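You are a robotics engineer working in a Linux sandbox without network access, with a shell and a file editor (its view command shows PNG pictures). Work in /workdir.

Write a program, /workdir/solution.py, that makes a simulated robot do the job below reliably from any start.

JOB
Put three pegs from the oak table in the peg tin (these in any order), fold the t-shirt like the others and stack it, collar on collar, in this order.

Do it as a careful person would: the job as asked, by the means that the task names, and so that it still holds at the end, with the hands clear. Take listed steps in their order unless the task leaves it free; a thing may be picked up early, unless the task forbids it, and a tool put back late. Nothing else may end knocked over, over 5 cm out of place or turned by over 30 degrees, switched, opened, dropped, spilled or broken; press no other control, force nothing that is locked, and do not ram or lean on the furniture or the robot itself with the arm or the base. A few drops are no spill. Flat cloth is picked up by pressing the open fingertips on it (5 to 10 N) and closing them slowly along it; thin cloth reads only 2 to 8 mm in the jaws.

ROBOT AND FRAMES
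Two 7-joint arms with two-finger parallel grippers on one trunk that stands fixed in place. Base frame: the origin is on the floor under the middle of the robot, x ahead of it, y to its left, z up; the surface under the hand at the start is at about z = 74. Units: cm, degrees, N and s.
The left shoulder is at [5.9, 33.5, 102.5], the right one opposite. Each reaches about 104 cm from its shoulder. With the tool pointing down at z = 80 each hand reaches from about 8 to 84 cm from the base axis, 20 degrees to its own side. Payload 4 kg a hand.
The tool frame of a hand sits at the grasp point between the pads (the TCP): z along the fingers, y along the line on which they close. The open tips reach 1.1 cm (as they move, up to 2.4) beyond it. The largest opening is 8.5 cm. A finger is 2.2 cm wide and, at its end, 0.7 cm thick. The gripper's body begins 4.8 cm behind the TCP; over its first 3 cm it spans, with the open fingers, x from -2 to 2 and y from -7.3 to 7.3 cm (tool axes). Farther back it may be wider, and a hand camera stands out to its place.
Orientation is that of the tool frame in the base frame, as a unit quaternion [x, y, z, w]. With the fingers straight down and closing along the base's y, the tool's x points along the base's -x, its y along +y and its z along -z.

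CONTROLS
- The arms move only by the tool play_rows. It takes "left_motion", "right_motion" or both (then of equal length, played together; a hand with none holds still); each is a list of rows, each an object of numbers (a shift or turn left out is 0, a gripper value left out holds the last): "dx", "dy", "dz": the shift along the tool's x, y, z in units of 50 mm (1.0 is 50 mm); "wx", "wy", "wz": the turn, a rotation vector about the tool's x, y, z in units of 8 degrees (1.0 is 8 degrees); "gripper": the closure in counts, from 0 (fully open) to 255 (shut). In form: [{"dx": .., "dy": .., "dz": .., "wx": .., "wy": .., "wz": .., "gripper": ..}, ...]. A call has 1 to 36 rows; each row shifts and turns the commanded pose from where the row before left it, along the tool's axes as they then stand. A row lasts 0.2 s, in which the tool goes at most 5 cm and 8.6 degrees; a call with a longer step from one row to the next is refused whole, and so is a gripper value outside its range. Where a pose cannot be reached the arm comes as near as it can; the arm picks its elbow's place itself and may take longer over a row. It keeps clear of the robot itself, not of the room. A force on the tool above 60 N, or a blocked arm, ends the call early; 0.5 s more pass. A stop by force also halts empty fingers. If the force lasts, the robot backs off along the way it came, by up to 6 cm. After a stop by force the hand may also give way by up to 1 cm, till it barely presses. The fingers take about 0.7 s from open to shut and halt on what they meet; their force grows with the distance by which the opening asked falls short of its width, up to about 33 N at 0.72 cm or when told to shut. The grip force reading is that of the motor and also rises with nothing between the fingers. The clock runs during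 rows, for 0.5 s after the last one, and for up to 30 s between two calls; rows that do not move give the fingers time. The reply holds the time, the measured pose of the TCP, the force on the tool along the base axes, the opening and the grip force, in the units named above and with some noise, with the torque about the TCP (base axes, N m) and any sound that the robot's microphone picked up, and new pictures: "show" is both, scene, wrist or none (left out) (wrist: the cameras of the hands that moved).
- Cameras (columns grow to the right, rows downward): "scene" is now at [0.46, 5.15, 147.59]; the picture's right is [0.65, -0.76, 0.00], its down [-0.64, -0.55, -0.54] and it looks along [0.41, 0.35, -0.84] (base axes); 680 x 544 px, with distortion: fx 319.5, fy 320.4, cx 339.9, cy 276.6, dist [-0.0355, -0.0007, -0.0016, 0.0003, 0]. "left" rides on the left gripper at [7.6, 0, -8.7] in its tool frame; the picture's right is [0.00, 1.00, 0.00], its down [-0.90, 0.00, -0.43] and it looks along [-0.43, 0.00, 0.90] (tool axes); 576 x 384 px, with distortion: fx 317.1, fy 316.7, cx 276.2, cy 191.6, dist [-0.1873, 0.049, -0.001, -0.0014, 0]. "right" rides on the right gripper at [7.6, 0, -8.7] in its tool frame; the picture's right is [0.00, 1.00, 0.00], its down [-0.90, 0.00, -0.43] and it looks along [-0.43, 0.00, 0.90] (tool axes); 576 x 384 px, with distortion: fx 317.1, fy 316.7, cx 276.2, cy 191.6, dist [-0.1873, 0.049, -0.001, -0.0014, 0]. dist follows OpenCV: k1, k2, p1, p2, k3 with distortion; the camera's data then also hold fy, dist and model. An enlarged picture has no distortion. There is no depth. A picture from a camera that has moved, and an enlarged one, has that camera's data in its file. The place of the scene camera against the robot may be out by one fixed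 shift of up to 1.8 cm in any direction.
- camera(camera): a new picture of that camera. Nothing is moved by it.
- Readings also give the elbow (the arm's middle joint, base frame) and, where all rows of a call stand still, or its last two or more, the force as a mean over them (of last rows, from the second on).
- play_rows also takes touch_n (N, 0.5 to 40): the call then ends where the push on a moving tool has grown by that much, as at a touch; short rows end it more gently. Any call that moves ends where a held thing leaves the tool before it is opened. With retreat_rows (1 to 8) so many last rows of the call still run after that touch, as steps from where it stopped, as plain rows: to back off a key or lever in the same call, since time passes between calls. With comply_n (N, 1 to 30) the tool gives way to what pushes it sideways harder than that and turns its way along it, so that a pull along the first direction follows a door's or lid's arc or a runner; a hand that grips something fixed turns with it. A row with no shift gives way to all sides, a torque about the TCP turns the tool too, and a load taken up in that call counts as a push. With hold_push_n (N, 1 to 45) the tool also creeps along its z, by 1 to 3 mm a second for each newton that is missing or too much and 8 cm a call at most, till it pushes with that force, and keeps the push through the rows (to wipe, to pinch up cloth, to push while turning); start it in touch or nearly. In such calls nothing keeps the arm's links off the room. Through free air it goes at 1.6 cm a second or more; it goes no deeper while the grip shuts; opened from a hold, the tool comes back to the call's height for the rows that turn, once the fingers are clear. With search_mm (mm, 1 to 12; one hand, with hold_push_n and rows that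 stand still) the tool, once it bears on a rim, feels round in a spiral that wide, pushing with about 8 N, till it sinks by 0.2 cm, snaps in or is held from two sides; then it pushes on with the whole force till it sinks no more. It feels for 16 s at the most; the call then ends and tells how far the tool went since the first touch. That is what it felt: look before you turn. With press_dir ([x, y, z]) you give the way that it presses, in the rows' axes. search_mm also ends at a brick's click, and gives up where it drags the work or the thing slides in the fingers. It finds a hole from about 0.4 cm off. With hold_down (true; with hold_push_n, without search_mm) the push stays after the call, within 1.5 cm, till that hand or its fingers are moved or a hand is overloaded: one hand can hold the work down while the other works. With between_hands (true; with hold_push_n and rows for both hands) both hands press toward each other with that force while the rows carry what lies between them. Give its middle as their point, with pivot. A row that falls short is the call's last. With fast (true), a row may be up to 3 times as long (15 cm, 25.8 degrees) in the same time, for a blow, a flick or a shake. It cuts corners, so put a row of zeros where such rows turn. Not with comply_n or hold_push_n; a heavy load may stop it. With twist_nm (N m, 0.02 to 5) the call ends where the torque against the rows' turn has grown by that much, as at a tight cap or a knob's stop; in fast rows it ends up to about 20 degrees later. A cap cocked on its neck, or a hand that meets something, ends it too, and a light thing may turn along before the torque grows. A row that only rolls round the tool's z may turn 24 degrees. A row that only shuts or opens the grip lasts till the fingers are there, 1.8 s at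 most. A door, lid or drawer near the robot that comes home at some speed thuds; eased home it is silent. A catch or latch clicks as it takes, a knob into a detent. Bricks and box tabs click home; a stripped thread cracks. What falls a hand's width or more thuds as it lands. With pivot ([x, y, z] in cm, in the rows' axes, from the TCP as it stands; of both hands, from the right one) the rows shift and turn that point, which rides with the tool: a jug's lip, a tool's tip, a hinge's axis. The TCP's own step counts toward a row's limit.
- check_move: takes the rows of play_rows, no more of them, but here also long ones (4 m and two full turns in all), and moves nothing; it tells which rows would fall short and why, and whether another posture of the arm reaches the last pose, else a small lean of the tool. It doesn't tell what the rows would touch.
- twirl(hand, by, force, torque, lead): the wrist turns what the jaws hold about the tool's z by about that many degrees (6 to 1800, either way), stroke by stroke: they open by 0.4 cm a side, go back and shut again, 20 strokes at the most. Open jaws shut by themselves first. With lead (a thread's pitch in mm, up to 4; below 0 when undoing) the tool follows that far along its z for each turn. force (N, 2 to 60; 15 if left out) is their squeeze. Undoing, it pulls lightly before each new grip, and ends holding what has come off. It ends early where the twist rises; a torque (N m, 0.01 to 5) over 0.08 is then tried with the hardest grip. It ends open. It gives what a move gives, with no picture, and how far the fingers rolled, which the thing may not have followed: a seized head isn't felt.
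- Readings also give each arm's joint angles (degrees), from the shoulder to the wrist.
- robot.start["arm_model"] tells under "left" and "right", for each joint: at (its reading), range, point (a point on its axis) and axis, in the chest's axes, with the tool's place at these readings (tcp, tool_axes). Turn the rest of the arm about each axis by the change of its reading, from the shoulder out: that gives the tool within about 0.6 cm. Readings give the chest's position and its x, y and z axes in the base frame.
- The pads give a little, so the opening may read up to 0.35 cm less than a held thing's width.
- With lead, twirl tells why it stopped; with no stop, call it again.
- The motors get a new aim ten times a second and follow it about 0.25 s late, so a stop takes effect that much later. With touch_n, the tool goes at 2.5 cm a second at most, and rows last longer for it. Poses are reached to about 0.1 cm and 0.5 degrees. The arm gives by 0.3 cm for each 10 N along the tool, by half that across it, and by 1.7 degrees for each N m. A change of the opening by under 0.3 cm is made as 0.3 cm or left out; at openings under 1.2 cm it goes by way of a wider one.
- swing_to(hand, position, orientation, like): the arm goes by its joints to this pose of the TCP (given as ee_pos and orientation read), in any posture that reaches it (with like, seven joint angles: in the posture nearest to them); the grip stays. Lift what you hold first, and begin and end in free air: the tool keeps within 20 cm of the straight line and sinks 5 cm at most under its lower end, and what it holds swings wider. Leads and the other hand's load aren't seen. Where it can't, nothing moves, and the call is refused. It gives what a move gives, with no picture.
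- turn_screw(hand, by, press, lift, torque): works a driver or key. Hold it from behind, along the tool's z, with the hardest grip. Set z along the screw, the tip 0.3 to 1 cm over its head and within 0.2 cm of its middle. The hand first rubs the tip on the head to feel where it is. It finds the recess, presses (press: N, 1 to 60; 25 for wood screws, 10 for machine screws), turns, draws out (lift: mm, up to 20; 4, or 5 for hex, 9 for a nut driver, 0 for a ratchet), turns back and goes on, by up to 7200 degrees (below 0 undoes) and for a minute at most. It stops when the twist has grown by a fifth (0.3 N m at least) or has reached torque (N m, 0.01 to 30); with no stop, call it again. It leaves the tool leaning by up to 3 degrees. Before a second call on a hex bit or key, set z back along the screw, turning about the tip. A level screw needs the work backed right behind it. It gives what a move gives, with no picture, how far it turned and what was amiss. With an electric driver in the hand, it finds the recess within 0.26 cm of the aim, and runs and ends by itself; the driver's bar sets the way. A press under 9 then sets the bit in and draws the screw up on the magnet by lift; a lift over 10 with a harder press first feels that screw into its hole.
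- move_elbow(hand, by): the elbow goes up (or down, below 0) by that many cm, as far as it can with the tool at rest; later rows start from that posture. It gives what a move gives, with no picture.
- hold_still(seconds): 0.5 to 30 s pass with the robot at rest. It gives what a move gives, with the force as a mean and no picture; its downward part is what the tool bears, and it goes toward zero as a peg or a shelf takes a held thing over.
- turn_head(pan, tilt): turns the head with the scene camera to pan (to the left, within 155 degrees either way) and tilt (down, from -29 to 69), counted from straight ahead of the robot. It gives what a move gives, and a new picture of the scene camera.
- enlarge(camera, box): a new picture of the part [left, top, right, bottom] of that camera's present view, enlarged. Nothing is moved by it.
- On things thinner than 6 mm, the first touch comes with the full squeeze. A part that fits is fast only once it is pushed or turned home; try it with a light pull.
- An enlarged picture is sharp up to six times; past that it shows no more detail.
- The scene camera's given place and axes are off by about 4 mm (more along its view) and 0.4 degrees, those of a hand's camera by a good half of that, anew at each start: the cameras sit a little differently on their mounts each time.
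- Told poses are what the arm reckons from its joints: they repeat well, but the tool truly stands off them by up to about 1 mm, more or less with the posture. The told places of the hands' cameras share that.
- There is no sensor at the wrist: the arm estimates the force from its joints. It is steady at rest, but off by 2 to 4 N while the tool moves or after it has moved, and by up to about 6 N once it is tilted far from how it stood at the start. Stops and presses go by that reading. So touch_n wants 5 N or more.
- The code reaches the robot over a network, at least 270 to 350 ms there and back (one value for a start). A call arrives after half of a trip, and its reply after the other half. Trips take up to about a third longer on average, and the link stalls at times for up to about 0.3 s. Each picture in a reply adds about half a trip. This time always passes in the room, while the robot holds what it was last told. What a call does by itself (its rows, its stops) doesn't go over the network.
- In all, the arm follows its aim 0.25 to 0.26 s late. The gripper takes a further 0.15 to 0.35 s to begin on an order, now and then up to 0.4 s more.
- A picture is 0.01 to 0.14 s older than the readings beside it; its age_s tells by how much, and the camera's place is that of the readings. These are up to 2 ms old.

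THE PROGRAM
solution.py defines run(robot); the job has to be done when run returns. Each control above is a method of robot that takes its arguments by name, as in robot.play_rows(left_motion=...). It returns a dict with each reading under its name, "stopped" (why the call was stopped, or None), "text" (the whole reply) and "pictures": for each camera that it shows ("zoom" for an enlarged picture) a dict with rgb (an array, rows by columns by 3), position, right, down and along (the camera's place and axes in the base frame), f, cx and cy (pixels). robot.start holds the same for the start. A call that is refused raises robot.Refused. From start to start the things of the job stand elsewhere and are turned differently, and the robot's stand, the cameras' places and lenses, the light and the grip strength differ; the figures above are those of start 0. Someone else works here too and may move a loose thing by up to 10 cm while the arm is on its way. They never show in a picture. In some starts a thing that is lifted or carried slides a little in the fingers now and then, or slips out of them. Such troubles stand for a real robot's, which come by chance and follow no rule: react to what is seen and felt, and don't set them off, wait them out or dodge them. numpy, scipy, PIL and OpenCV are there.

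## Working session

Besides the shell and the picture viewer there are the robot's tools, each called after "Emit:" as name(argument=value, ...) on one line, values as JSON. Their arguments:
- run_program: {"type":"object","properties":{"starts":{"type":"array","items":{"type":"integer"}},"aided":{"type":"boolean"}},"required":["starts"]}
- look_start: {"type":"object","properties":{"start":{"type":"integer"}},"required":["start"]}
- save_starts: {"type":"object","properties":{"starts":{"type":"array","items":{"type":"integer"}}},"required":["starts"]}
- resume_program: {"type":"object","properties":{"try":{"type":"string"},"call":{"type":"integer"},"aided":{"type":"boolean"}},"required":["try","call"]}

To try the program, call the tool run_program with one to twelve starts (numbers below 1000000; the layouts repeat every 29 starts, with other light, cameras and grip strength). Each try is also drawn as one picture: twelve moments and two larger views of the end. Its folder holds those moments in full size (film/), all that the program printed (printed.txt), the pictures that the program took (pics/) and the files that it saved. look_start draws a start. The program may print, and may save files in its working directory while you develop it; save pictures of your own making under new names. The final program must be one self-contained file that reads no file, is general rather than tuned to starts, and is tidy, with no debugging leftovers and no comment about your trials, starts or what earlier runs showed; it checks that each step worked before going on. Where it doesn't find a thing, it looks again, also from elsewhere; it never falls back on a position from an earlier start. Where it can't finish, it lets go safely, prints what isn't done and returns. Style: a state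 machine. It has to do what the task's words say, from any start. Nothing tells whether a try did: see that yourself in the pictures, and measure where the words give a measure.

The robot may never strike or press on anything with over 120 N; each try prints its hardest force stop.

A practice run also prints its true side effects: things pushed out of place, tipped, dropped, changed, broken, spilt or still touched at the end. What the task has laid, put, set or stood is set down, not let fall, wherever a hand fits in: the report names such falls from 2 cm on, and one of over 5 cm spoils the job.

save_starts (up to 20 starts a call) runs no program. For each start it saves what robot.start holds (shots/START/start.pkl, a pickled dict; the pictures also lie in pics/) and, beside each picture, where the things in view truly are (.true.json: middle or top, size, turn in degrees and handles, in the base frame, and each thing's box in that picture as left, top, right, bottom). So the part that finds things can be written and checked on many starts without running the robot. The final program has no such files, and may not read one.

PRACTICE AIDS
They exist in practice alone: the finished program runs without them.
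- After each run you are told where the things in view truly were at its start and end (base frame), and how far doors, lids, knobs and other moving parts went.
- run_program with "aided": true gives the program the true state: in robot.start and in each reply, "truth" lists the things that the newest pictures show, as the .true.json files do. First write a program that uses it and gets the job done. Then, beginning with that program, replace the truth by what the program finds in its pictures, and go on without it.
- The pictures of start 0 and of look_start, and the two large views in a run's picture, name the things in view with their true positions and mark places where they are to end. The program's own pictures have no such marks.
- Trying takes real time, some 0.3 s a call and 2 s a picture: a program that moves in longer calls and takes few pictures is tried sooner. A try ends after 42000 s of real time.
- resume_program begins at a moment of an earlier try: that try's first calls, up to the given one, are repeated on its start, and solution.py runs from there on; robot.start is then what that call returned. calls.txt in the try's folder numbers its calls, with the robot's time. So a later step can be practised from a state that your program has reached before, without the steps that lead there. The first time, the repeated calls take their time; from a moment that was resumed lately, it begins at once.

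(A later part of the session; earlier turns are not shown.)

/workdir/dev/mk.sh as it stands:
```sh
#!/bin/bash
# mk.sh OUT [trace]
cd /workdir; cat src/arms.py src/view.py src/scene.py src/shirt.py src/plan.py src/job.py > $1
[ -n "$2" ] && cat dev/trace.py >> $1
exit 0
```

```bash
cd /workdir; sed -n 1,250p src/job.py
```

```text
# ---------------------------------------------------------------- the job

PINCH_OPENING, RELEASE_OPENING = 4.0, 3.0
TWO_LAYERS, FOUR_LAYERS = 0.2, 0.52  # the least that the jaws read with so many layers of the cloth in them
PUSH, ARM_STIFFNESS = 7.0, 33.0
MOST_STEPS, MOST_PINCHES = 70, 30
CONE = np.array([[0, 2], [18, 7], [36, 11], [51, 7]])


def raised(postures, height):
    """The postures drawn back till the lowest corners of the fingertips are at a height."""
    return {hand: p._replace(tip=p.tip + p.pointing * (height + 1.1 * length(p.pointing[:2])) / p.pointing[2]) for hand, p in postures.items()}


class Job(Arms):
    """A state machine: each state is a method that does one step, or checks the last, and returns the next state."""

    def __init__(self, robot):
        super().__init__(robot)
        self.head = self.scene = self.table = self.tin = self.pile = None
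        self.correction = np.zeros(3)
        self.pegs_in, self.peg_searches, self.not_pegs, self.hidden_pegs = 0, 0, [], []
        self.holding, self.last_lay = (), None
        self.pinches = self.misses = self.pairs = self.hem_lays = 0
        self.stacked = False

    def run(self):
        state, troubles = self.survey, 0
        for _ in range(MOST_STEPS):
            if state is None or troubles > 6 or self.pinches >= MOST_PINCHES and state != self.check_stack:
                break
            try:
                state, troubles = state(), 0
            except Trouble as trouble:
                print(f"{state.__name__}: {trouble}")
                state, troubles = self.recover(state), troubles + 1
        with suppress(Trouble):
            self.park()
        if self.pegs_in < 3:
            print(f"Not done: only {self.pegs_in} of the three pegs are in the tin.")
        if not self.stacked:
            print("Not done: the t-shirt is not folded neatly on the pile.")

    # ---- looking

    def zoom(self, points, margin):
        pixels = View(self.head, self.correction).pixels(points)
        size = self.head["rgb"].shape[1::-1]
        box = np.clip([pixels.min(axis=0) - margin, pixels.max(axis=0) + margin], 0, size)
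        return View(self.call("enlarge", camera="scene", box=box.round().astype(int).ravel().tolist())["pictures"]["zoom"], self.correction)

    def turn_head(self, place):
        tilt = np.degrees(np.arctan2(73, length(place) - 10))
        self.head = self.call("turn_head", pan=float(bearing(place)), tilt=float(tilt))["pictures"]["scene"]

    def look(self):
        """Take the hands out of the way and see how everything lies now."""
        self.park()
        self.scene = Scene(self.zoom(above(rectangle(self.table, 0.0, TABLE_SIZE), 0), 12), self.table)
        self.note_tin(self.scene.tin())
        self.pile = self.scene.pile(self.pile) or self.pile
        if self.tin is None or self.pile is None:
            raise Trouble("the tin or the pile is not in sight")

    def note_tin(self, tin):
        """Keep the tin's new place, with its ends named as before."""
        if tin is not None:
            self.tin = tin if self.tin is None else Place(tin.centre, self.tin.angle + wrap(tin.angle - self.tin.angle, 180))

    def room(self):
        clear = -depth(filled(rectangle(*self.pile, PILE_SIZE + 2)) | filled(rectangle(*self.tin, TIN_SIZE)))
        return Room(np.minimum(depth(self.scene.top) + 1, clear - 1), clear)

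    def shirt(self, height):
        self.look()
        loose = pieces(self.scene.white & (depth(self.scene.covered(self.pile, PILE_SIZE + 2, PILE_HEIGHT)) < -1), 100)
        if not loose:
            raise Trouble("the shirt is not in sight")
        return Shirt(self.scene, loose[0], height)

    def survey(self):
        """Find the table, and turn the head to it."""
        for hand in HANDS:
            self.reset(hand)
        for pan in (0.0, 25.0, -25.0):
            self.turn_head(60 * heading(pan))
            self.turn_head(find_table(View(self.head)))
            self.table = find_table(View(self.head))
            scene = Scene(View(self.head), self.table)
            if scene.tin() and scene.pile():
                break
        self.look()
        return self.calibrate

    def calibrate(self):
        """Find where the head's camera truly is from where it sees the fingertips."""
        eye, room = self.scene.view.position, depth(self.scene.bare())
        goals = {}
        for hand in HANDS:
            places = PLAN[::8, ::8][room[::8, ::8] > 6.5]
            tips = eye + (above(places, 0) - eye) * (1 - 15 / (eye[2] - TABLE))
            ways = bearing(places) - 80 * SIDE[hand]
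            costs = effort(hand, tips, aim(ways, 30), ways) + length(places - self.table - [0, 30 * SIDE[hand]]) / 20
            best = np.argmin(costs + sum(over(length(tips - goal.tip), 35, 22) for goal in goals.values()))
            goals[hand] = Posture(tips[best], aim(ways[best], 30), ways[best])
        self.move(self.arcs(goals, 0.0) + [goals], 1.5)
        rays = [fingertip_ray(self.zoom(self.tip(hand)[None], 56), self.tip(hand), self.axes(hand)) for hand in HANDS]
        sideways = np.concatenate([np.eye(3) - np.outer(ray, ray) for ray in rays] + [0.05 * np.eye(3)])
        misses = np.concatenate([sideways[3 * index:][:3] @ (self.tip(hand) - eye) for index, hand in enumerate(HANDS)] + [np.zeros(3)])
        shift = np.linalg.lstsq(sideways, misses, rcond=None)[0]
        if length(shift) > 4 or length(sideways @ shift - misses) > 0.6:
            raise Trouble("the fingertips were not seen where they could be")
        self.correction = self.correction + shift
        self.table = find_table(View(self.head, self.correction))
        return self.move_peg

    # ---- pegs

    def visible_pegs(self):
        found = find_pegs(self.scene.view, self.scene.bare(), 0.11)
        return [peg for peg in found if sum(length(peg.centre - place) < 3 for place in self.not_pegs) < 2]

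    def slot(self):
        return Place(self.tin.centre + (-2.1, 2.1, 0)[self.pegs_in] * heading(self.tin.angle + 90), self.tin.angle)

    def peg_goal(self, peg):
        """The tin or, where no one hand reaches both, a place on the way at which the other hand takes the peg over."""
        if carry_cost(peg_carries(peg, self.slot(), 28)) < OUT_OF_REACH:
            return self.slot(), True
        places = PLAN[::20, ::20][depth(self.scene.bare())[::20, ::20] > 7]
        index, angles = grid(np.arange(len(places)), np.arange(0.0, 180, 30))
        stops = Place(places[index], angles)
        best = np.argmin(carry_cost(peg_carries(peg, stops, 50)) + carry_cost(peg_carries(stops, self.slot(), 28)))
        return Place(stops.centre[best], angles[best]), False

    def wrist_view(self, hand):
        return View(self.call("camera", camera=hand)["pictures"][hand])

    def pegs_below(self, hand, place):
        """The pegs that a hand's camera shows near a place."""
        view = self.wrist_view(hand)
        return find_pegs(view, (self.scene.bare() | Scene(view, self.table).bare()) & (length(PLAN - place) < 14), 0.18)

    def move_peg(self):
        self.look()
        pegs, self.hidden_pegs = self.hidden_pegs + self.visible_pegs(), []
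        if self.pegs_in == 3 or not pegs and self.peg_searches >= 2:
            return self.unfold
        if not pegs:
            return self.search_pegs
        goal, home = self.peg_goal(pegs[0])
        hand, pick, put = best_carry(peg_carries(pegs[0], goal, 28 if home else 50))
        self.move(self.arcs({hand: pick._replace(tip=pick.tip + 15 * UP)}, 5.0), 1.5)
        near = [peg for peg in self.pegs_below(hand, pegs[0].centre) if length(peg.centre - pegs[0].centre) < 3]
        if not near:
            self.not_pegs.append(pegs[0].centre)
            raise Trouble("the hand's camera shows no peg there")
        _, pick, put = best_carry({hand: peg_carries(near[0], goal, 28 if home else 50)[hand]})
        there = self.way(hand, pick, put)
        self.take_peg(hand, pick)
        try:
            self.move(there)
            self.put_peg(hand, self.over_tin(hand, put) if home else put)
        except Trouble:
            if self.opening(hand) > 0.7:
                self.move(self.way(hand, self.posture(hand), pick))
                self.put_peg(hand, pick)
            raise
        self.pegs_in += home
        return self.move_peg

    def way(self, hand, start, end):
        cloth = np.any([np.zeros_like(self.scene.top), *pieces(self.scene.white, 60)], axis=0)
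        heap = cloth & ~self.scene.covered(self.pile, PILE_SIZE + 4, PILE_HEIGHT)
        heights = np.maximum(np.interp(depth(heap), [-7, -3, 3], [5.5, 9, 16]), 8.5 * (depth(cloth | self.scene.tin_mask) > -8))
        return peg_way(hand, start, end, np.minimum(depth(self.scene.top) + 1, -depth(cloth)), heights)

    def take_peg(self, hand, pick):
        down = pick._replace(tip=pick.tip + 1.1 * length(pick.pointing[:2]) * UP)
        self.move([{hand: down._replace(tip=down.tip + rise * UP)} for rise in (7, 2.5)])
        if self.move([{hand: down}], 0.2, touch_n=12) and self.tip(hand)[2] > down.tip[2] + 0.6:
            raise Trouble("a finger came down on something")
        self.grip([hand], 0)
        if not 0.7 < self.opening(hand) < 2.3:
            self.let_go([hand])
            raise Trouble("the jaws missed the peg")

    def over_tin(self, hand, put):
        """The posture over the peg's place in the tin, as the hand's camera finds it."""
        for _ in range(3):
            before, tin = self.slot(), tin_below(self.wrist_view(hand), self.tin)
            if tin is None:
                break
            self.note_tin(tin)
            yaw = put.yaw + self.tin.angle - before.angle
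            put = Posture(above(self.slot().centre, 0), Rotation.from_euler("z", yaw - put.yaw, degrees=True).apply(put.pointing), yaw)
            if length(self.slot().centre - before.centre) < 2.5:
                return put
            self.move([{hand: put._replace(tip=above(put.tip, 9))}])
        raise Trouble("the tin is not under the hand")

    def put_peg(self, hand, put):
        self.move([{hand: put._replace(tip=above(put.tip, height))} for height in (7.5, 6)])
        self.move([{hand: put._replace(tip=above(put.tip, -0.2))}], 0.15, touch_n=7)
        if self.opening(hand) < 0.7 or self.tip(hand)[2] > TABLE + 4.2:
            raise Trouble("the peg did not come down in its place")
        self.grip([hand], 2.6)
        self.move([{hand: put._replace(tip=above(put.tip, 8))}])

    def search_pegs(self):
        """Look with a hand's camera at the places that the heap, the pile and the tin hide from the head."""
        self.peg_searches += 1
        for thing in [*pieces(self.scene.white, 100), self.scene.tin_mask]:
            for place in sorted(PLAN[thing], key=length)[-1:]:
                postures = {hand: hold_posture(hand, above(place, 20), outward(hand, place)) for hand in HANDS}
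                hand = min(HANDS, key=lambda name: postures[name].cost)
                self.park()
                self.move(self.arcs({hand: postures[hand]}, 8.5), 1.5)
                self.hidden_pegs = self.pegs_below(hand, place)[:1]
                if self.hidden_pegs:
                    self.peg_searches -= 1
                    return self.move_peg
        return self.move_peg

    # ---- cloth

    def pinch(self, grip, thickness, least=TWO_LAYERS, tries=1):
        """Take the cloth at a grip's places. A hand whose jaws then read less than `least` tries again."""
        self.pinches += 1
        self.move(self.arcs({hand: p._replace(tip=p.tip + 15 * UP) for hand, p in grip.postures.items()}, PINCH_OPENING), 1.5)
        self.move([raised(grip.postures, 6), raised(grip.postures, thickness)])
        weak = grip.postures
        for _ in range(tries):
            self.press_and_shut(weak)
            weak = {hand: posture for hand, posture in weak.items() if self.opening(hand) < least}
            if not weak:
                self.holding, self.misses, self.last_lay = tuple(grip.postures), 0, None
                return
            self.grip(weak, PINCH_OPENING)
            self.move([raised(weak, thickness)])
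        self.let_go(tuple(grip.postures))
        self.misses += 1
        raise Trouble("a pinch took too little cloth")

    def press_and_shut(self, postures):
        """Press the open fingertips on the cloth and close them slowly along it."""
        free = {hand: self.now[hand + "_contact_force"][2] for hand in postures}
        self.move([raised(postures, 0)], 0.15)
```

```bash
cd /workdir; sed -n 250,470p src/job.py; cat dev/trace.py
```

```text
        self.move([raised(postures, 0)], 0.15)
        for _ in range(2):
            lacks = {hand: PUSH - (self.now[hand + "_contact_force"][2] - free[hand]) for hand in postures}
            if all(-9 < lack < 3.5 for lack in lacks.values()):
                break
            self.call("play_rows", **{hand + "_motion": [{"dz": lack / ARM_STIFFNESS / 5}] for hand, lack in lacks.items()})
        closing = [{"gripper": closure(PINCH_OPENING * share), "dx": way * 0.002} for share, way in ((0.75, 1), (0.5, -1), (0.25, 1), (0, 0))]
        self.call("play_rows", **{hand + "_motion": closing for hand in postures})

    def let_go(self, hands, stations=()):
        """Follow the stations, open the fingers at the last and back them out."""
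        last = stations[-1] if stations else {hand: self.posture(hand) for hand in hands}
        out = [{hand: p._replace(tip=p.tip - back * p.pointing + rise * UP, opening=RELEASE_OPENING) for hand, p in last.items()}
               for back, rise in ((0, 0.1), (0, 0.2), (0, 0.3), (0, 0.4), (3.5, 0.4), (4, 4.5))]
        self.move([*stations, *out])
        self.holding = ()

    def lay(self, plan, taut=None):
        """Take the pinched cloth along a planned way. At its top the hands part, till the cloth is taut or `taut` long."""
        grip, stops = plan.grip, plan.stops
        if taut:
            self.move([station(grip._replace(span=grip.span - 1), *stop) for stop in stops[:3]], 1.5)
            felt = self.move([station(grip._replace(span=taut), *stops[2])], 0.3, touch_n=5)
            grip, stops = grip._replace(span=length(self.tip("left") - self.tip("right")) - 1.5 * felt), stops[3:]
        stations = [station(grip, *stop) for stop in stops[:-2]] + [station(grip, *stop, trailing(plan.back)) for stop in stops[-2:]]
        for hand, posture in stations[-1].items():
            lowest = abs(tool_axes(posture).as_matrix()[2, :2]) @ [1.1, RELEASE_OPENING / 2 + 0.7]
            stations[-1][hand] = posture._replace(tip=posture.tip + max(lowest - 0.6, 0) * UP)
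        try:
            self.let_go(self.holding, stations)
        except Trouble:
            if max(length(self.tip(hand) - posture.tip) for hand, posture in stations[-1].items()) > 8:
                raise
            self.let_go(self.holding, stations[-1:])
        self.last_lay = plan._replace(grip=grip)

    def unfold(self):
        """Choose the next move toward a shirt that lies flat with its front up."""
        shirt = self.shirt(0.4)
        if self.pegs_in < 3 and self.visible_pegs():
            return self.move_peg
        hem, room, last = shirt.hem(), self.room(), self.last_lay
        if hem is not None:
            collar = shirt.collar(hem) if shirt.face_up() else None
            plan = collar and self.plan_first_side(shirt, hem, collar, room)
            if plan and (self.hem_lays or plan.cost < 5):
                self.pinch(plan.grip, 1.2)
                self.lay(plan._replace(grip=plan.grip._replace(span=plan.grip.span + 1)))
                return self.fold_second_side
            if self.hem_lays < 4 and self.lay_by_hem(shirt, hem, room):
                return self.unfold
        elif self.hem_lays % 2 and last is not None and self.lay_by_shoulders(shirt, last, room):
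            return self.unfold
        self.hem_lays = 0
        if last is None or self.pairs >= 4 or self.misses > 2 or not self.lay_by_pair(shirt, last, room):
            self.lay_by_end(shirt, room)
        return self.unfold

    def hold_at(self, shirt, end):
        """Where to pinch the cloth by a place on its edge: farther in after each miss."""
        return shirt.inside(end, 1.9 + 0.7 * self.misses)

    def plan_cone(self, options, room):
        if not options:
            raise Trouble("the shirt is out of reach")
        return min((spread(grip, room, CONE, (1, -1), after_heap) for grip in options), key=lambda plan: plan.cost)

    def lay_by_end(self, shirt, room):
        """Hang the shirt from one end: what hangs lowest is then a corner."""
        end = shirt.peak()
        plan = self.plan_cone(grips(self.hold_at(shirt, end), shirt.centre, 60, [(hand,) for hand in HANDS]), room)
        self.pinch(plan.grip, 1.6)
        self.lay(plan)
        self.pairs = 0

    def lay_by_pair(self, shirt, last, room):
        """Hang the shirt between two ends, of which one at least hung lowest before. Tells whether it could."""
        back, aside = heading(last.back), heading(last.stops[-1][1])
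        if self.pairs == 0:
            first = shirt.extreme(-back)
            second = shirt.ring[length(shirt.ring - first).argmax()]
        elif self.pairs == 1:
            first, second = shirt.extreme(aside - 0.6 * back), shirt.extreme(back)
        else:
            first, second = shirt.extreme(back + 0.6 * aside), shirt.extreme(back - 0.6 * aside)
        options = grips(self.hold_at(shirt, first), self.hold_at(shirt, second), 45) if length(first - second) > 24 else []
        if not options:
            return False
        footprint = np.array([[0, 27], [14, 24], [28, 20], [38, 15 if self.pairs else 10]])
        ahead = after_corners if self.pairs else after_pair
        plan = min((spread(grip._replace(span=grip.span + 4), room, footprint, (1, -1), ahead) for grip in options), key=lambda p: p.cost)
        self.pinch(plan.grip, 1.8)
        self.lay(plan._replace(grip=plan.grip._replace(span=plan.grip.span - 5)), plan.grip.span + 6)
        self.pairs += 1
        return True

    def lay_by_hem(self, shirt, hem, room):
        """Hang the shirt by the hem's corners and lay it out front up. Tells whether it could."""
        first, second = (self.hold_at(shirt, corner) for corner in placed(both_sides([[0, hem.half_width]]), hem.middle, hem.angle))
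        footprint = np.array([[0, 17], [14, 17], [28, 18], [37, 22], [43, 15], [47, 5]])
        sides = (-1,) if shirt.face_up() else (1,)
        plans = [spread(grip, room, footprint, sides, partial(after_hem, self.pile)) for grip in grips(first, second, 30)]
        if not plans:
            return False
        plan = min(plans, key=lambda plan: plan.cost)
        self.pinch(plan.grip, 1.2)
        self.lay(plan, max(plan.grip.span, 2 * HALF_WIDTH - 2.4))
        self.hem_lays += 1
        return True

    def lay_by_shoulders(self, shirt, last, room):
        """Hang a shirt that was laid by its hem from the other end, so that the hem falls straight. Tells whether it could."""
        first, second = (self.hold_at(shirt, end) for end in placed(both_sides([[44, 14]]), last.stops[-1][0], last.back))
        footprint = np.array([[0, 17], [10, 22], [20, 18], [45, 17]])
        plans = [spread(grip, room, footprint, (1,), partial(after_shoulders, self.pile)) for grip in grips(first, second, 30)]
        if not plans:
            return False
        plan = min(plans, key=lambda plan: plan.cost)
        self.pinch(plan.grip, 1.5)
        self.lay(plan, plan.grip.span + 4)
        self.hem_lays += 1
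        return True

    def plan_side(self, shirt, shoulder, hem, core, room, height, least_draw, ahead):
        """Plans for tucking under all that lies beyond the line from a shoulder to the hem, as seen from `core`."""
        along = unit(shoulder - hem)
        hem, shoulder = shirt.crossing((shoulder + hem) / 2, along) + np.outer(np.array([1.9, -2.3]) * (1 + 0.3 * self.misses), along)
        inward = bearing(along) + 90 * np.sign(dot(across(along), core - hem))
        return [tuck(grip, room, inward, height, least_draw, partial(ahead, self.pile)) for grip in grips(shoulder, hem, 18)]

    def plan_first_side(self, shirt, hem, collar, room):
        plans = []
        for way in (1, -1):
            shoulder = collar.centre - 5 * heading(collar.angle) + way * (FOLD_WIDTH / 2 - FOLD_TAPER) * heading(collar.angle + 90)
            plans += self.plan_side(shirt, shoulder, hem.middle + way * FOLD_WIDTH / 2 * heading(hem.angle + 90), collar.centre,
                                    room, 18, 2, after_first_side)
        return min(plans, key=lambda plan: plan.cost, default=None)

    def folded_edges(self, shirt):
        """Where the cloth's two long edges lie, station by station from the hem to the shoulder."""
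        middle, angle, _ = self.last_lay.stops[-1]
        line = placed(np.linspace([-18, 0], [17, 0], 15), middle + 9 * heading(self.last_lay.back), angle)
        if sample(shirt.field, line).min() < 1:
            raise Trouble("the shirt does not lie where it was laid")
        return np.array([shirt.crossing(point, heading(self.last_lay.back)) for point in line]).transpose(1, 0, 2)

    def fold_second_side(self):
        shirt = self.shirt(1.0)
        folded, other = self.folded_edges(shirt)
        hem, shoulder, crooked = straight(folded)
        width = np.median(length(other - folded)[:6])
        if crooked > 2.5 or abs(width - FOLD_WIDTH / 2 - HALF_WIDTH) > 3.5:
            raise Trouble(f"the first side fold is {crooked:.1f} cm out of line and leaves {width:.1f} cm")
        inward = heading(self.last_lay.back)
        plans = self.plan_side(shirt, shoulder + (FOLD_WIDTH - 0.4 - FOLD_TAPER) * inward, hem + (FOLD_WIDTH - 0.4) * inward,
                               hem, self.room(), 16, 0.5, after_second_side)
        if not plans:
            raise Trouble("the second side is out of reach")
        plan = min(plans, key=lambda plan: plan.cost)
        self.pinch(plan.grip, 1.2)
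        self.lay(plan._replace(grip=plan.grip._replace(span=plan.grip.span + 1)))
        return self.fold_onto_pile

    def fold_onto_pile(self):
        shirt = self.shirt(1.2)
        edges = self.folded_edges(shirt)
        hem, shoulder, crooked = straight(edges.mean(axis=0))
        widths, along = length(edges[0] - edges[1]), unit(shoulder - hem)
        if crooked > 2 or abs(np.median(widths) - FOLD_WIDTH) > 3 or widths.max() > FOLD_WIDTH + 5:
            raise Trouble(f"the strip is {widths.min():.1f} to {widths.max():.1f} cm wide")
        ends = shirt.crossing((hem + shoulder) / 2, along)[0], shirt.extreme(along)
        sides = shirt.crossing(hem + dot(np.mean(ends, axis=0) - hem, along) * along, across(along))
        options = [stack_grip(sides.mean(axis=0), bearing(along), self.pile, length(sides[1] - sides[0]), flips)
                   for flips in product(([0.0], [180.0]), repeat=2)]
        plan = min((stack(grip, self.pile) for grip in options), key=lambda plan: plan.cost)
        if total(plan.grip.postures) > 2 * OUT_OF_REACH:
            raise Trouble("the strip is out of reach")
        self.pinch(plan.grip, 2.2, FOUR_LAYERS, 4)
        self.lay(plan._replace(grip=plan.grip._replace(span=plan.grip.span + 0.2)))
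        return self.check_stack

    def check_stack(self):
        self.park()
        self.zoom(above(rectangle(*self.pile, PILE_SIZE + 14), PILE_HEIGHT), 0)
        self.stacked = True

    def recover(self, state):
        """Put down what the hands still hold, and choose the state to go on from."""
        if not self.holding:
            return state if self.misses or state not in (self.fold_second_side, self.fold_onto_pile) else self.unfold
        self.pairs = self.hem_lays = 0
        with suppress(Trouble):
            self.lay_by_one_hand()
        if self.holding:
            self.grip(self.holding, RELEASE_OPENING)
            self.holding = ()
        return self.unfold

    def lay_by_one_hand(self):
        """Lay the hanging shirt out with the hand that holds it best, once the other one is out of the way."""
        hand = max(self.holding, key=lambda name: (self.opening(name) > 0.08, name == "left"))
        if self.opening(hand) < 0.08 or self.tip(hand)[2] < TABLE + 8:
            return
        for other in set(self.holding) - {hand}:
            self.grip([other], RELEASE_OPENING)
            self.move(self.arcs({other: self.parking(other)}), 1.5)
        now, self.holding = self.posture(hand), (hand,)
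        plan = self.plan_cone([Grip({hand: now}, now.tip[:2], now.yaw, 0.0)], self.room())
        self.lay(plan._replace(stops=plan.stops[1:]))


def run(robot):
    Job(robot).run()


# ---- development only: log every call
import time as _time, pickle as _pickle
_LOG=open('log.txt','w');_T0=_time.time();_N=[0]
def log(*a): print(*a,file=_LOG,flush=True)
_plain=Arms.call
def _traced(self,control,**k):
    r=_plain(self,control,**k);_N[0]+=1
    if any(p for p in r.get('pictures',{}).values()):
        _pickle.dump(dict(self.now,pictures=r['pictures'],job={a:(tuple(b) if isinstance(b,Place) else b) for a,b in vars(self).items() if a in('table','tin','pile','correction')}),open(f'st{_N[0]:03d}.pkl','wb'))
    n=len(k.get('left_motion',k.get('right_motion',[])))
    if 'left_ee_pos' in r and control not in('enlarge','camera'):
        log(f"#{_N[0]} {control}{n or ''} {[a for a in k if not a.endswith('motion')] if n else ''} t={r['t']} real={_time.time()-_T0:.0f}",*[f"{h[0]}:{self.tip(h).round(1).tolist()} ln{np.degrees(np.arccos(min(1,-self.axes(h).apply(UP)[2]))):.0f} j3={r[h+'_joint angles'][2]:.0f} F{r[h+'_contact_force']} o{r[h+'_opening']}" for h in HANDS if not n or h+'_motion' in k],(r['stopped'] or '')[:70])
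        ex=[l for l in r['text'].split('\n') if l and not l.startswith(('t:','left_','right_','chest','head','left joints','right joints','stopped in'))]
        if ex: log('    ',ex)
    else:
        log(f"#{_N[0]} {control}")
        for t in r.get('truth',[]) if control=='enlarge' and self.pegs_in==3 else []:
            if 'own_corners' in t: log('   TRUE',t['own_corners'],t['neck'],t.get('lies_open'),t.get('top_z'))
    return r
Arms.call=_traced
def _fmt(x):
    if isinstance(x,(np.ndarray,float,np.floating)): return np.round(np.asarray(x,float),1).tolist()
    if isinstance(x,Grip): return ('/'.join(h[0] for h in x.postures),_fmt(x.middle),_fmt(x.angle),_fmt(x.span),_fmt(total(x.postures)))
    if isinstance(x,Lay): return ('cost',_fmt(x.cost),'end',_fmt(x.stops[-1]),'back',_fmt(x.back))
    if isinstance(x,(tuple,list)): return [_fmt(a) for a in x]
    return getattr(x,'__name__',x if isinstance(x,(int,str,bool,type(None))) else '.')
def _watch(cls,name,before):
    f=getattr(cls,name)
    def g(self,*a,**k):
        if before: log(f'== {name}',*[_fmt(x) for x in a if isinstance(x,(Grip,Lay))])
        t=_time.process_time()
        try: r=f(self,*a,**k)
        except Trouble as e: log(f'!! {name}: {e}');raise
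        if not before: log(f'   {name} ->',_fmt(r),_fmt([vars(self).get(n) for n in ('hem_miss','collar_miss')]) if cls is Shirt else '')
        if name=='calibrate': log('   correction',_fmt(self.correction),'table',_fmt(self.table))
        if name=='check_stack' or name=='unfold': log('   tin',_fmt(self.tin),'pile',_fmt(self.pile))
        return r
    g.__name__=name;setattr(cls,name,g)
for _n in 'survey calibrate move_peg search_pegs unfold pinch lay lay_by_end lay_by_pair lay_by_hem fold_second_side fold_onto_pile check_stack recover'.split():
    if hasattr(Job,_n): _watch(Job,_n,True)
for _n in 'hem collar face_up'.split(): _watch(Shirt,_n,False)
_watch(Job,'visible_pegs',False)
MOST_PINCHES=9
_let_go=Job.let_go
def _split(self,hands,stations=()):
    if len(stations)==8:
        self.move(stations[:4]);self.zoom(np.array([self.tip(h)+[0,0,z] for h in HANDS for z in(0,-28)]),70);stations=stations[4:]
    _let_go(self,hands,stations)
Job.let_go=_split
```

```bash
cd /workdir; export OMP_NUM_THREADS=1 OPENBLAS_NUM_THREADS=1; cat dev/dry.py; cat dev/fake.py | head -150; cat dev/exp2.py | head -60
```

```text
"""dry.py STARTS: run tmp/sol.py on the stand-in."""
import sys,os,time,importlib.util,traceback,shutil
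sys.path.insert(0,'/workdir/dev')
from fake import *
from cam import Cam
def load(path):
    sp=importlib.util.spec_from_file_location('sol',path);m=importlib.util.module_from_spec(sp);sp.loader.exec_module(m);return m
def verdict(f):
    R=rotv([0,0,np.radians(f.pile[1])]);l=(f.X()-[*f.pile[0],78.1])@R;lo,hi=l.min(0),l.max(0)
    T=rotv([0,0,np.radians(f.tin[1])]);n=sum((abs(((q['p']-[*f.tin[0],0])@T)[:2])<[4,4.5]).all() for q in f.pegs)
    return f"pegs {n} x {lo[0]:.1f}..{hi[0]:.1f} y {lo[1]:.1f}..{hi[1]:.1f} z {lo[2]:.1f}..{hi[2]:.1f} neck {l[f.c.keys[4]].round(1)}"
def one(start):
    d=f'/workdir/tmp/dry{start}';shutil.rmtree(d,ignore_errors=True);os.makedirs(d);t=time.time();f=Fake(start,start//29,**eval(os.environ.get('PAR','{}')));f.cam=Cam(f);os.chdir(d)
    try: load('/workdir/tmp/sol.py').run(f)
    except Exception: traceback.print_exc()
    print(start,'t',round(f.t),'active',round(f.active),'real',round(time.time()-t),'shift',f.cam.shift.round(1),verdict(f),f.notes[:8],flush=True)
    if f.film: cv2.imwrite('film.png',sheet(f.film,6))
if __name__=='__main__':
    from multiprocessing import Pool
    Pool(2).map(one,list(map(int,sys.argv[1:])),1)
"""Offline stand-in for the robot, with the cloth model."""
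import sys,os,pickle,json,glob,numpy as np,cv2
sys.path.insert(0,'/workdir/dev')
from scipy.spatial.transform import Rotation as Rot
import cloth as CL
from lay import things
HANDS=('left','right')
def rotv(v): return cv2.Rodrigues(np.asarray(v,float))[0]
def logm(R): return cv2.Rodrigues(R)[0].ravel()
class Kin:
    def __init__(s,m):
        P=np.array(m['point']+[m['tcp']],float)+[0,0,102.48];A=np.array(m['axis'],float);A/=np.linalg.norm(A,axis=1)[:,None];T=np.array(m['tool_axes']).T
        for j in range(7):
            R=rotv(A[j]*np.radians(-m['at'][j]));P[j+1:]=(P[j+1:]-P[j])@R.T+P[j];A[j+1:]=A[j+1:]@R.T;T=R@T
        s.P,s.A,s.T=P,A,Rot.from_matrix(T).as_matrix();s.lim=np.array(m['range'],float);s.q=np.array(m['at'],float);s.upd()
    def fk(s,q):
        P=s.P.copy();A=s.A.copy();T=s.T
        for j in range(7):
            R=rotv(A[j]*np.radians(q[j]));P[j+1:]=(P[j+1:]-P[j])@R.T+P[j];A[j+1:]=A[j+1:]@R.T;T=R@T
        return P,A,T
    def upd(s): s.pts,_,s.R=s.fk(s.q);s.p=s.pts[7]
    def ik(s,p,R,q):
        for it in range(40):
            P,A,T=s.fk(q);e=np.r_[p-P[7],30*logm(R@T.T)]
            if np.linalg.norm(e)<.02: break
            J=np.vstack([np.cross(A,P[7]-P[:7]).T,30*A.T]);w=np.ones(7)
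            for k in range(2):
                dq=np.degrees(w*(J.T@np.linalg.solve((J*w)@J.T+.5*np.eye(6),e)));bad=(q+dq>s.lim[:,1]-2)|(q+dq<s.lim[:,0]+2)
                if not bad.any(): break
                w[bad]=.001
            q=np.clip(q+dq*min(1,15/(np.abs(dq).max()+1e-9)),s.lim[:,0]+2,s.lim[:,1]-2)
        return q,np.linalg.norm(e)
    def balls(s,w):
        P=s.pts;L=[]
        for a,b,r in((P[1],P[3],5),(P[3],P[5],4.6),(P[5],s.p-s.R[:,2]*10,4.5)): L+=[(*(a+(b-a)*t),r) for t in np.linspace(0,1,9)]
        for y in(-1,1): L+=[(*(s.p+s.R@[0,y*(w*.33+2.6),-4]),2),(*(s.p+s.R@[0,y*(w*.5+.5),0]),1.1),(*(s.p+s.R@[0,y*2,-8]),3)]
        return np.array(L+[(*(s.p+s.R@[7.6,0,-10.5]),2.8)])
TABLES={0:(21,77),1:(28,31),2:(22,28),3:(29,73),4:(27,57),5:(21,77),6:(33,68),7:(21.5,50),8:(32,51),9:(22,37),10:(31,70),11:(31,51),12:(23,46),13:(21,51.5),14:(21.5,46.5),15:(26,51),16:(23.5,48),17:(26.5,51),18:(23,59),19:(21.5,48),20:(22.5,53),21:(21.5,48),22:(34,57),23:(36,72),24:(22.5,46.5),25:(22,43),26:(21,77),27:(26,60),28:(33,62)}
HIDDEN={10:dict(pile=((73,-14),-95)),18:dict(tin=((74.8,41.7),35)),23:dict(pile=((68,-14),-93),tin=((52.5,17),100)),27:dict(pile=((66,-17),-68),tin=((41,-11),110))}
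def ext(w): return np.interp(w,[0,4.5,6.5,8.5],[2.4,2.2,1.8,1.1])
def make_ball(c,rs):
    idx=np.where(np.linalg.norm(c.uv-[rs.uniform(-10,10),rs.uniform(-38,-22)],axis=1)<1.6)[0];c.X[:,2]=.1+c.par['th']*(1-c.side)/2;c.X[:,0]*=-1
    for d,T in(((0,0,46),1.6),((0,0,0),.8),((rs.randn(),rs.randn(),-34),1.6)):
        for i in range(int(T/.05)): c.step(.05,idx,c.X[idx,:3]+np.array(d)/int(T/.05))
    for i in range(24): c.step(.05)
class Fake:
    class Refused(Exception): pass
    def __init__(s,start,seed=0,state=None,**par):
        s.rs=rs=np.random.RandomState(start*1000+seed);L=start%29;s.base=pickle.load(open(f'/workdir/shots/{L}/start.pkl','rb'))
        cwd=os.getcwd();os.chdir('/workdir');T=things(L);os.chdir(cwd);g=lambda n:[t for t in T if t['name']==n];hid=HIDDEN.get(L,{})
        s.arm={h:Kin(s.base['arm_model'][h]) for h in HANDS};s.w={h:8.5 for h in HANDS};s.aim=dict(s.w);s.held={h:None for h in HANDS};s.peg={h:None for h in HANDS};s.F={h:np.zeros(3) for h in HANDS}
        s.pile=hid.get('pile') or (g('folded white t-shirt')[0]['centre'][:2],g('folded white t-shirt')[0]['yaw'])
        s.tin=hid.get('tin') or (g('peg tin')[0]['centre'][:2],g('peg tin')[0]['yaw'])
        s.pegs=[dict(p=np.array(t['centre'],float),R=rotv([0,0,np.radians(t['yaw'])])) for t in g('peg')]
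        x,y=TABLES[L];s.table=(x,x+72,y-100,y);s.head=list(s.base['head pan, tilt'])
        s.c=c=CL.Cloth(**par);sh=g('white t-shirt')[0]
        if state is None:
            B=np.load('/workdir/dev/balls.npy');c.X[:]=B[(start+seed*7)%len(B)];m=c.X[:,:2].mean(0);d=c.X[c.keys[3],:2]-m;e=np.array(sh['own_corners'][3][:2])-sh['centre'][:2];a=np.arctan2(e[1],e[0])-np.arctan2(d[1],d[0])
            c.X[:,:2]=(c.X[:,:2]-m)@rotv([0,0,a])[:2,:2].T+sh['centre'][:2]
        else: state(s)
        c.V[:]=0;c.O[:]=c.X;s.setboxes();s.t=0;s.active=0;s.awake=0;s.notes=[];s.film=[];s.sm={h:(s.arm[h].p.copy(),s.arm[h].R.copy()) for h in HANDS};s.lastfilm=-9;s.cam=None;s.calls=0
        s.start=dict(s.base);s.start.update(s.reply())
    def setboxes(s):
        t=s.table;s.boxes=[(((t[0]+t[1])/2,(t[2]+t[3])/2,-1.5),(36,50,1.5),0),((*s.pile[0],2.05),(10.75,12.2,2.05),np.radians(s.pile[1])),((*s.tin[0],2.25),(7.5,5,2.25),np.radians(s.tin[1])),((-10,0,-1.5),(22,50,1.5),0)]
        s.c.boxes(s.boxes)
    def note(s,x):
        if not s.notes or s.notes[-1][1][:14]!=x[:14]: s.notes.append((round(s.t,1),x))
    def X(s): return s.c.X[:,:3]+[0,0,74]
    def truth(s):
        X=s.X();r=lambda a:np.round(a,1).astype(float).round(1).tolist()
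        return [dict(name='white t-shirt',centre=r(X.mean(0)),own_corners=r(X[s.c.keys[:4]]),neck=r(X[s.c.keys[4]]),lies_open=0,top_z=r(X[:,2].max())),dict(name='dolly tin',top=[*s.tin[0],74.4],yaw=s.tin[1]),dict(name='peg tin',centre=[*s.tin[0],76.2],yaw=s.tin[1]),
          dict(name='folded white t-shirt',centre=[*s.pile[0],77.1],yaw=s.pile[1])]+[dict(name='peg',centre=r(p['p']),yaw=float(np.degrees(np.arctan2(p['R'][1,0],p['R'][0,0])))) for p in s.pegs]
    def reply(s,stopped=None,text='',cams=()):
        r=dict(stopped=stopped,text=text,t=round(s.t,1),truth=s.truth(),pictures={k:s.picture(k) for k in cams});r['head pan, tilt']=list(s.head);s.calls+=1
        for h,a in s.arm.items():
            o=s.w[h]
            r.update({h+'_ee_pos':a.p.round(2).tolist(),h+'_orientation':Rot.from_matrix(a.R).as_quat().round(3).tolist(),h+'_contact_force':(s.F[h]+s.rs.randn(3)*.7).round(1).tolist(),h+'_opening':round(o,2),h+'_joint angles':a.q.round(1).tolist(),h+'_elbow':a.pts[3].tolist()})
        return r
    def picture(s,k,box=None): return s.cam.shoot(s,k,box) if s.cam else {}
    def floor(s,p):
        z=-1e3
        for j,(c,sz,a) in enumerate(s.boxes[:3]):
            l=(p[:2]-c[:2])@rotv([0,0,a])[:2,:2]
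            if (np.abs(l)<sz[:2]).all(): z=max(z,74.4 if j==2 and (np.abs(l)<np.array(sz[:2])-.3).all() else 74+c[2]+sz[2])
        return z
    def contact(s,h):
        """Depth of the deepest fingertip corner under what bears it."""
        a=s.arm[h];w=s.w[h];pen=-9
        if a.p[2]>84: return pen
        for y in(-1,1):
            for x in(-.8,.8):
                for o in(0.,.7):
                    p=a.p+a.R@[x,y*(w/2+o),ext(w)];z=s.floor(p)
                    if s.held[h] is None and x>0 and o==0: lay=min(.9,.06*(np.linalg.norm(s.c.X[:,:2]-p[:2],axis=1)<1.4).sum())
                    elif s.held[h] is not None: lay=.1
                    elif x<0 and o==0: lay=0
                    pen=max(pen,z+lay-p[2])
        if s.peg[h] is not None:
            q=s.peg[h][0]
            for e in(-4.8,4.8): p=q['p']+q['R'][:,0]*e;pen=max(pen,s.floor(p)+.8-p[2])
        return pen
    def fingers(s,h,dt):
        a=s.arm[h];c=s.c;w0=s.w[h];aim=s.aim[h];tip=a.p+a.R[:,2]*ext(w0)
        if aim<w0-.01:
            if s.peg[h] is None and s.held[h] is None and aim<1.5:
                for q in s.pegs:
                    l=(q['p']-a.p)@a.R
                    if abs(l[0])<4.5 and abs(l[1])<w0/2 and -1<l[2]<2.4 and abs(q['R'][:,0]@a.R[:,1])<.5:
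                        l[1]=0;x=a.R.T@q['R'][:,0];x[1]=0;x/=np.linalg.norm(x);s.peg[h]=(q,l,np.column_stack([x,[0,1,0],np.cross(x,[0,1,0])]))
            if s.held[h] is None and s.peg[h] is None and w0>2:
                l=(s.X()-tip)@a.R;near=(np.abs(l[:,1])<w0/2+.1)&(np.abs(l[:,0])<1.3)&(l[:,2]>-3.5)&(l[:,2]<(1.6 if s.contact(h)>-.3 else .2))
                if near.sum()>=1 and (np.abs(l[near,1]).max()>w0/2-1.6):
                    i=np.where(near)[0];l0=l[i];l1=l0.copy();l1[:,1]*=.12;l1[:,2]=np.minimum(l0[:,2],0)*.5-.25-np.maximum(w0/2-np.abs(l0[:,1])-.3,0)*.9
                    s.held[h]=dict(i=i,l0=l0,l1=l1,w0=w0,min=min(.9,.15+.03*len(i)));s.awake=1.2
            lo=1.6 if s.peg[h] is not None else s.held[h]['min'] if s.held[h] else 0
            s.w[h]=max(aim,lo,w0-12*dt)
        elif aim>w0+.01:
            s.w[h]=min(aim,w0+12*dt)
            if s.held[h] and s.w[h]>1.3: s.held[h]=None
            if s.peg[h] is not None and s.w[h]>1.8:
                q=s.peg[h][0];z=s.floor(q['p'])+.8
                if q['p'][2]-z>1.5: s.note(f'peg fell {q["p"][2]-z:.1f}')
                q['p'][2]=z;q['R']=rotv([0,0,np.arctan2(q['R'][1,0],q['R'][0,0])]);s.peg[h]=None
        if s.peg[h] is not None: q,l,R=s.peg[h];q['p']=a.p+a.R@l;q['R']=a.R@R
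    def tick(s,dt):
        for _ in range(max(1,round(dt/.05))):
            s.t+=.05;idx=[];to=[]
            for h,a in s.arm.items():
                s.fingers(h,.05);p,R=s.sm[h];p=p+(a.p-p)*.33;R=R@rotv(logm(R.T@a.R)*.33);s.sm[h]=(p,R);H=s.held[h]
                if H:
                    f=np.clip((H['w0']-s.w[h])/(H['w0']-H['min']),0,1);idx.append(H['i']);to.append(p+(H['l0']+(H['l1']-H['l0'])*f+[0,0,ext(s.w[h])])@R.T-[0,0,74]);s.awake=1.2
            if s.awake>0:
                s.awake-=.05;s.active+=.05
                s.c.step(.05,*((np.concatenate(idx),np.vstack(to)) if idx else ()))
                if s.awake<=0: s.c.V[:]=0
                if s.c.hit[2]>200: s.note('cloth on tin')
                s.c.hit[:]=0
                if s.active-s.lastfilm>=s.filmdt or s.awake<=0: s.lastfilm=s.active;s.snap()
    filmdt=1e9
    def snap(s):
        im=CL.view(s.c,org=(55,(s.table[2]+s.table[3])/2,0),sc=2.6,W=220,H=280);yc=(s.table[2]+s.table[3])/2
        px=lambda p:(int(110+(p[0]-55)*2.6),int(140-(p[1]-yc)*2.6))
        for c,sz,a in s.boxes[:3]: cv2.polylines(im,[np.array([px(c[:2]+rotv([0,0,a])[:2,:2]@(np.array(k)*sz[:2])) for k in((1,1),(1,-1),(-1,-1),(-1,1))])],True,(0,0,0))
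        for k,i in enumerate(s.c.keys): cv2.putText(im,'1234n'[k],px(s.c.X[i]),0,.4,(0,0,255),1)
        for h,a in s.arm.items(): cv2.circle(im,px(a.p),3,(0,200,0),-1)
        im=np.ascontiguousarray(np.rot90(im));cv2.putText(im,f'{s.t:.0f}',(2,12),0,.4,(0,255,255));s.film.append(im)
    def forces(s):
        for h in HANDS: s.F[h]=np.array([0,0,max(0,s.contact(h))*33.])
        if all(s.held.values()):
            i,j=[s.held[h]['i'] for h in HANDS];c=s.c;over=np.linalg.norm(c.X[i,None,:3]-c.X[j,:3],axis=2)-np.linalg.norm(c.uv[i,None]-c.uv[j],axis=2)

import sys
def V(*a): return np.array(a,float)
class Exp(Arms):
    def thing(s,n): return [t for t in s.now['truth'] if t['name']==n]
    def K(s): t=s.thing('white t-shirt')[0];return {**{i+1:V(*p[:2]) for i,p in enumerate(t['own_corners'])},'n':V(*t['neck'][:2]),'c':V(*t['centre'][:2])}
    def say(s,tag):
        t=s.thing('white t-shirt')[0];K=s.K()
        log('  SHIRT',tag,t['own_corners'],t['neck'],'open',t['lies_open'],'top',t['top_z'],' '.join(f'{a}{b}={length(K[a]-K[b]):.1f}' for a,b in((1,2),(3,4),(1,4),(2,3),(2,4),(1,3))),[(k,v) for k,v in t.items() if k not in('own_corners','neck','lies_open','top_z','name','centre','box')])
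    def look(s,tag):
        s.park();s.call('camera',camera='scene');s.say(tag)
        s.pic=s.call('enlarge',camera='scene',box=[150,110,530,414])['pictures']['zoom']
    def pinch(s,spots,axes={},w=None,base=0):
        w=w or s.o['w']
        s.move({h:[x._replace(opening=w) for x in s.arc(h,above(p,base+16))] for h,p in spots.items()},1.5)
        s.move({h:[Way(above(p,base+9),axes.get(h)),Way(above(p,base+2.2),axes.get(h))] for h,p in spots.items()})
        s.move({h:[Way(above(p,base-.3),axes.get(h))] for h,p in spots.items()},.2,touch_n=6)
        n=s.o['n'];rows=[{}]*(3 if len(spots)>1 else 1)+[{'gripper':float(255*(1-x/8.5)),'dx':.002*(-1)**i} for i,x in enumerate(np.linspace(w,0,n+1)[1:])]+[{'dx':.002},{'dx':-.002}]
        s.call('play_rows',hold_push_n=7,**{h+'_motion':rows for h in spots})
        return all(s.opening(h)>.08 for h in spots)
    def grab(s,spots,**k):
        for i in range(2):
            if s.pinch(spots,**k): return
            log('MISS');s.let_go({h:[] for h in spots});s.o=dict(s.o,n=6,w=4.5);s.look('miss')
        raise Trouble('no cloth')
    def let_go(s,ways,pace=1.,**k):
        W={}
        for h,w in ways.items():
            e=w[-1] if w else Way(s.tip(h),s.axes(h));ax=e.axes or easy_axes(h,e.tip)
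            W[h]=w+[Way(e.tip+UP*.05*i,e.axes,3.5) for i in range(1,6)]+[Way(e.tip+UP*3.5,e.axes),Way(e.tip+UP*8,e.axes)]
        s.move(W,pace,**k)
    def lay(s,ends,way,drop,drag,pace=1.,first=()):
        s.let_go({h:[f[h] for f in first]+[Way(above(e-way*(drop+drag),drop+2)),Way(above(e-way*drag*.6,3)),Way(above(e,.8))] for h,e in ends.items()},pace)
    def hoist(s,mid,d,H,stretch=True):
        at=lambda d:{h:[Way(above(mid+V(0,SIDE[h]*d/2),H))] for h in HANDS}
        s.move({h:[Way(above(s.tip(h),10))]+at(d)[h] for h in HANDS},1.5)
        if stretch:
            s.move(at(min(62,d+22)),.3,touch_n=5,show='scene');d=length(s.tip('left')-s.tip('right'));s.say(f'taut {d:.1f}');d-=s.o['slack']
        return d
    def inset(s,i,by=2.2):
        K=s.K();return K[i]+unit(K['c']-K[i])*by
    def pair(s,a,b):
        P=sorted([s.inset(a),s.inset(b)],key=lambda p:-bearing(p));s.grab(dict(zip(HANDS,P)));return length(P[0]-P[1])
    def striped(s):
        if not s.pic: return s.robot.striped()
        K=s.K();c=s.pic;P=above(K['c']+np.mgrid[-13:13:.3,-13:13:.3].reshape(2,-1).T,.5)-c['position'];w=P@c['along']
        px=c['rgb'][np.clip(c['cy']+c['f']*(P@c['down'])/w,0,543).astype(int),np.clip(c['cx']+c['f']*(P@c['right'])/w,0,679).astype(int)].astype(float)
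        b=(px[:,2]>px[:,0]*1.12).mean();log('blue',b);return b>.03
    def frame(s):
        K=s.K();o=(K[1]+K[2])/2;u=unit(K[1]-K[2]);v=across(u);v=v*np.sign(v@(K[3]+K[4]-2*o));return o,u,v
    def nearest(s,*ps): return min(HANDS,key=lambda h:max(length(p-SHOULDER[h][:2]) for p in ps))
    def over(s,moves,rise=.55,axes={},end=1.6):
        s.grab({h:p for h,(p,q) in moves.items()},axes=axes)
        s.let_go({h:[Way(above(p+(q-p)*f,z*(rise*length(q-p)/2)+1+(end-1)*f)) for f,z in((.12,.5),(.33,.92),(.55,1),(.8,.62),(1,0))] for h,(p,q) in moves.items()})
    def wrists(s,c):
        s.move({h:s.arc(h,above(c+V(-8,SIDE[h]*13),36)) for h in HANDS},1.5)
        s.move({h:[Way(s.tip(h),tool_axes(outward(h,s.tip(h)),max(25,least_lean(h,s.tip(h)))),0)] for h in HANDS},show='wrist')
    def plan(s,p,yaw,q,qyaw,cap):
        C=[]
        for h in HANDS:
```

```bash
cd /workdir; export OMP_NUM_THREADS=1 OPENBLAS_NUM_THREADS=1; dev/mk.sh tmp/sol.py 1; time python3 dev/dry.py 7 19 2>&1 | tail -30
```

```text
19 t 334 active 69 real 109 shift [-1.4 -0.6  0.2] pegs 3 x -12.8..14.3 y -11.4..14.5 z -4.0..5.0 neck [-11.2  11.2   2.4] [(209.0, 'left hand out of reach row 6 q=[-173.  -53.  -91.   85.  -65.   80.  108.] p=[54. 63. 98.]')]
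7 t 396 active 90 real 142 shift [-1.3 -0.5  0.2] pegs 3 x -11.4..12.5 y -11.0..14.5 z -3.6..4.5 neck [ 1.9 13.6 -1.6] []
real	2m22.806s
user	4m8.048s
sys	0m1.816s
```

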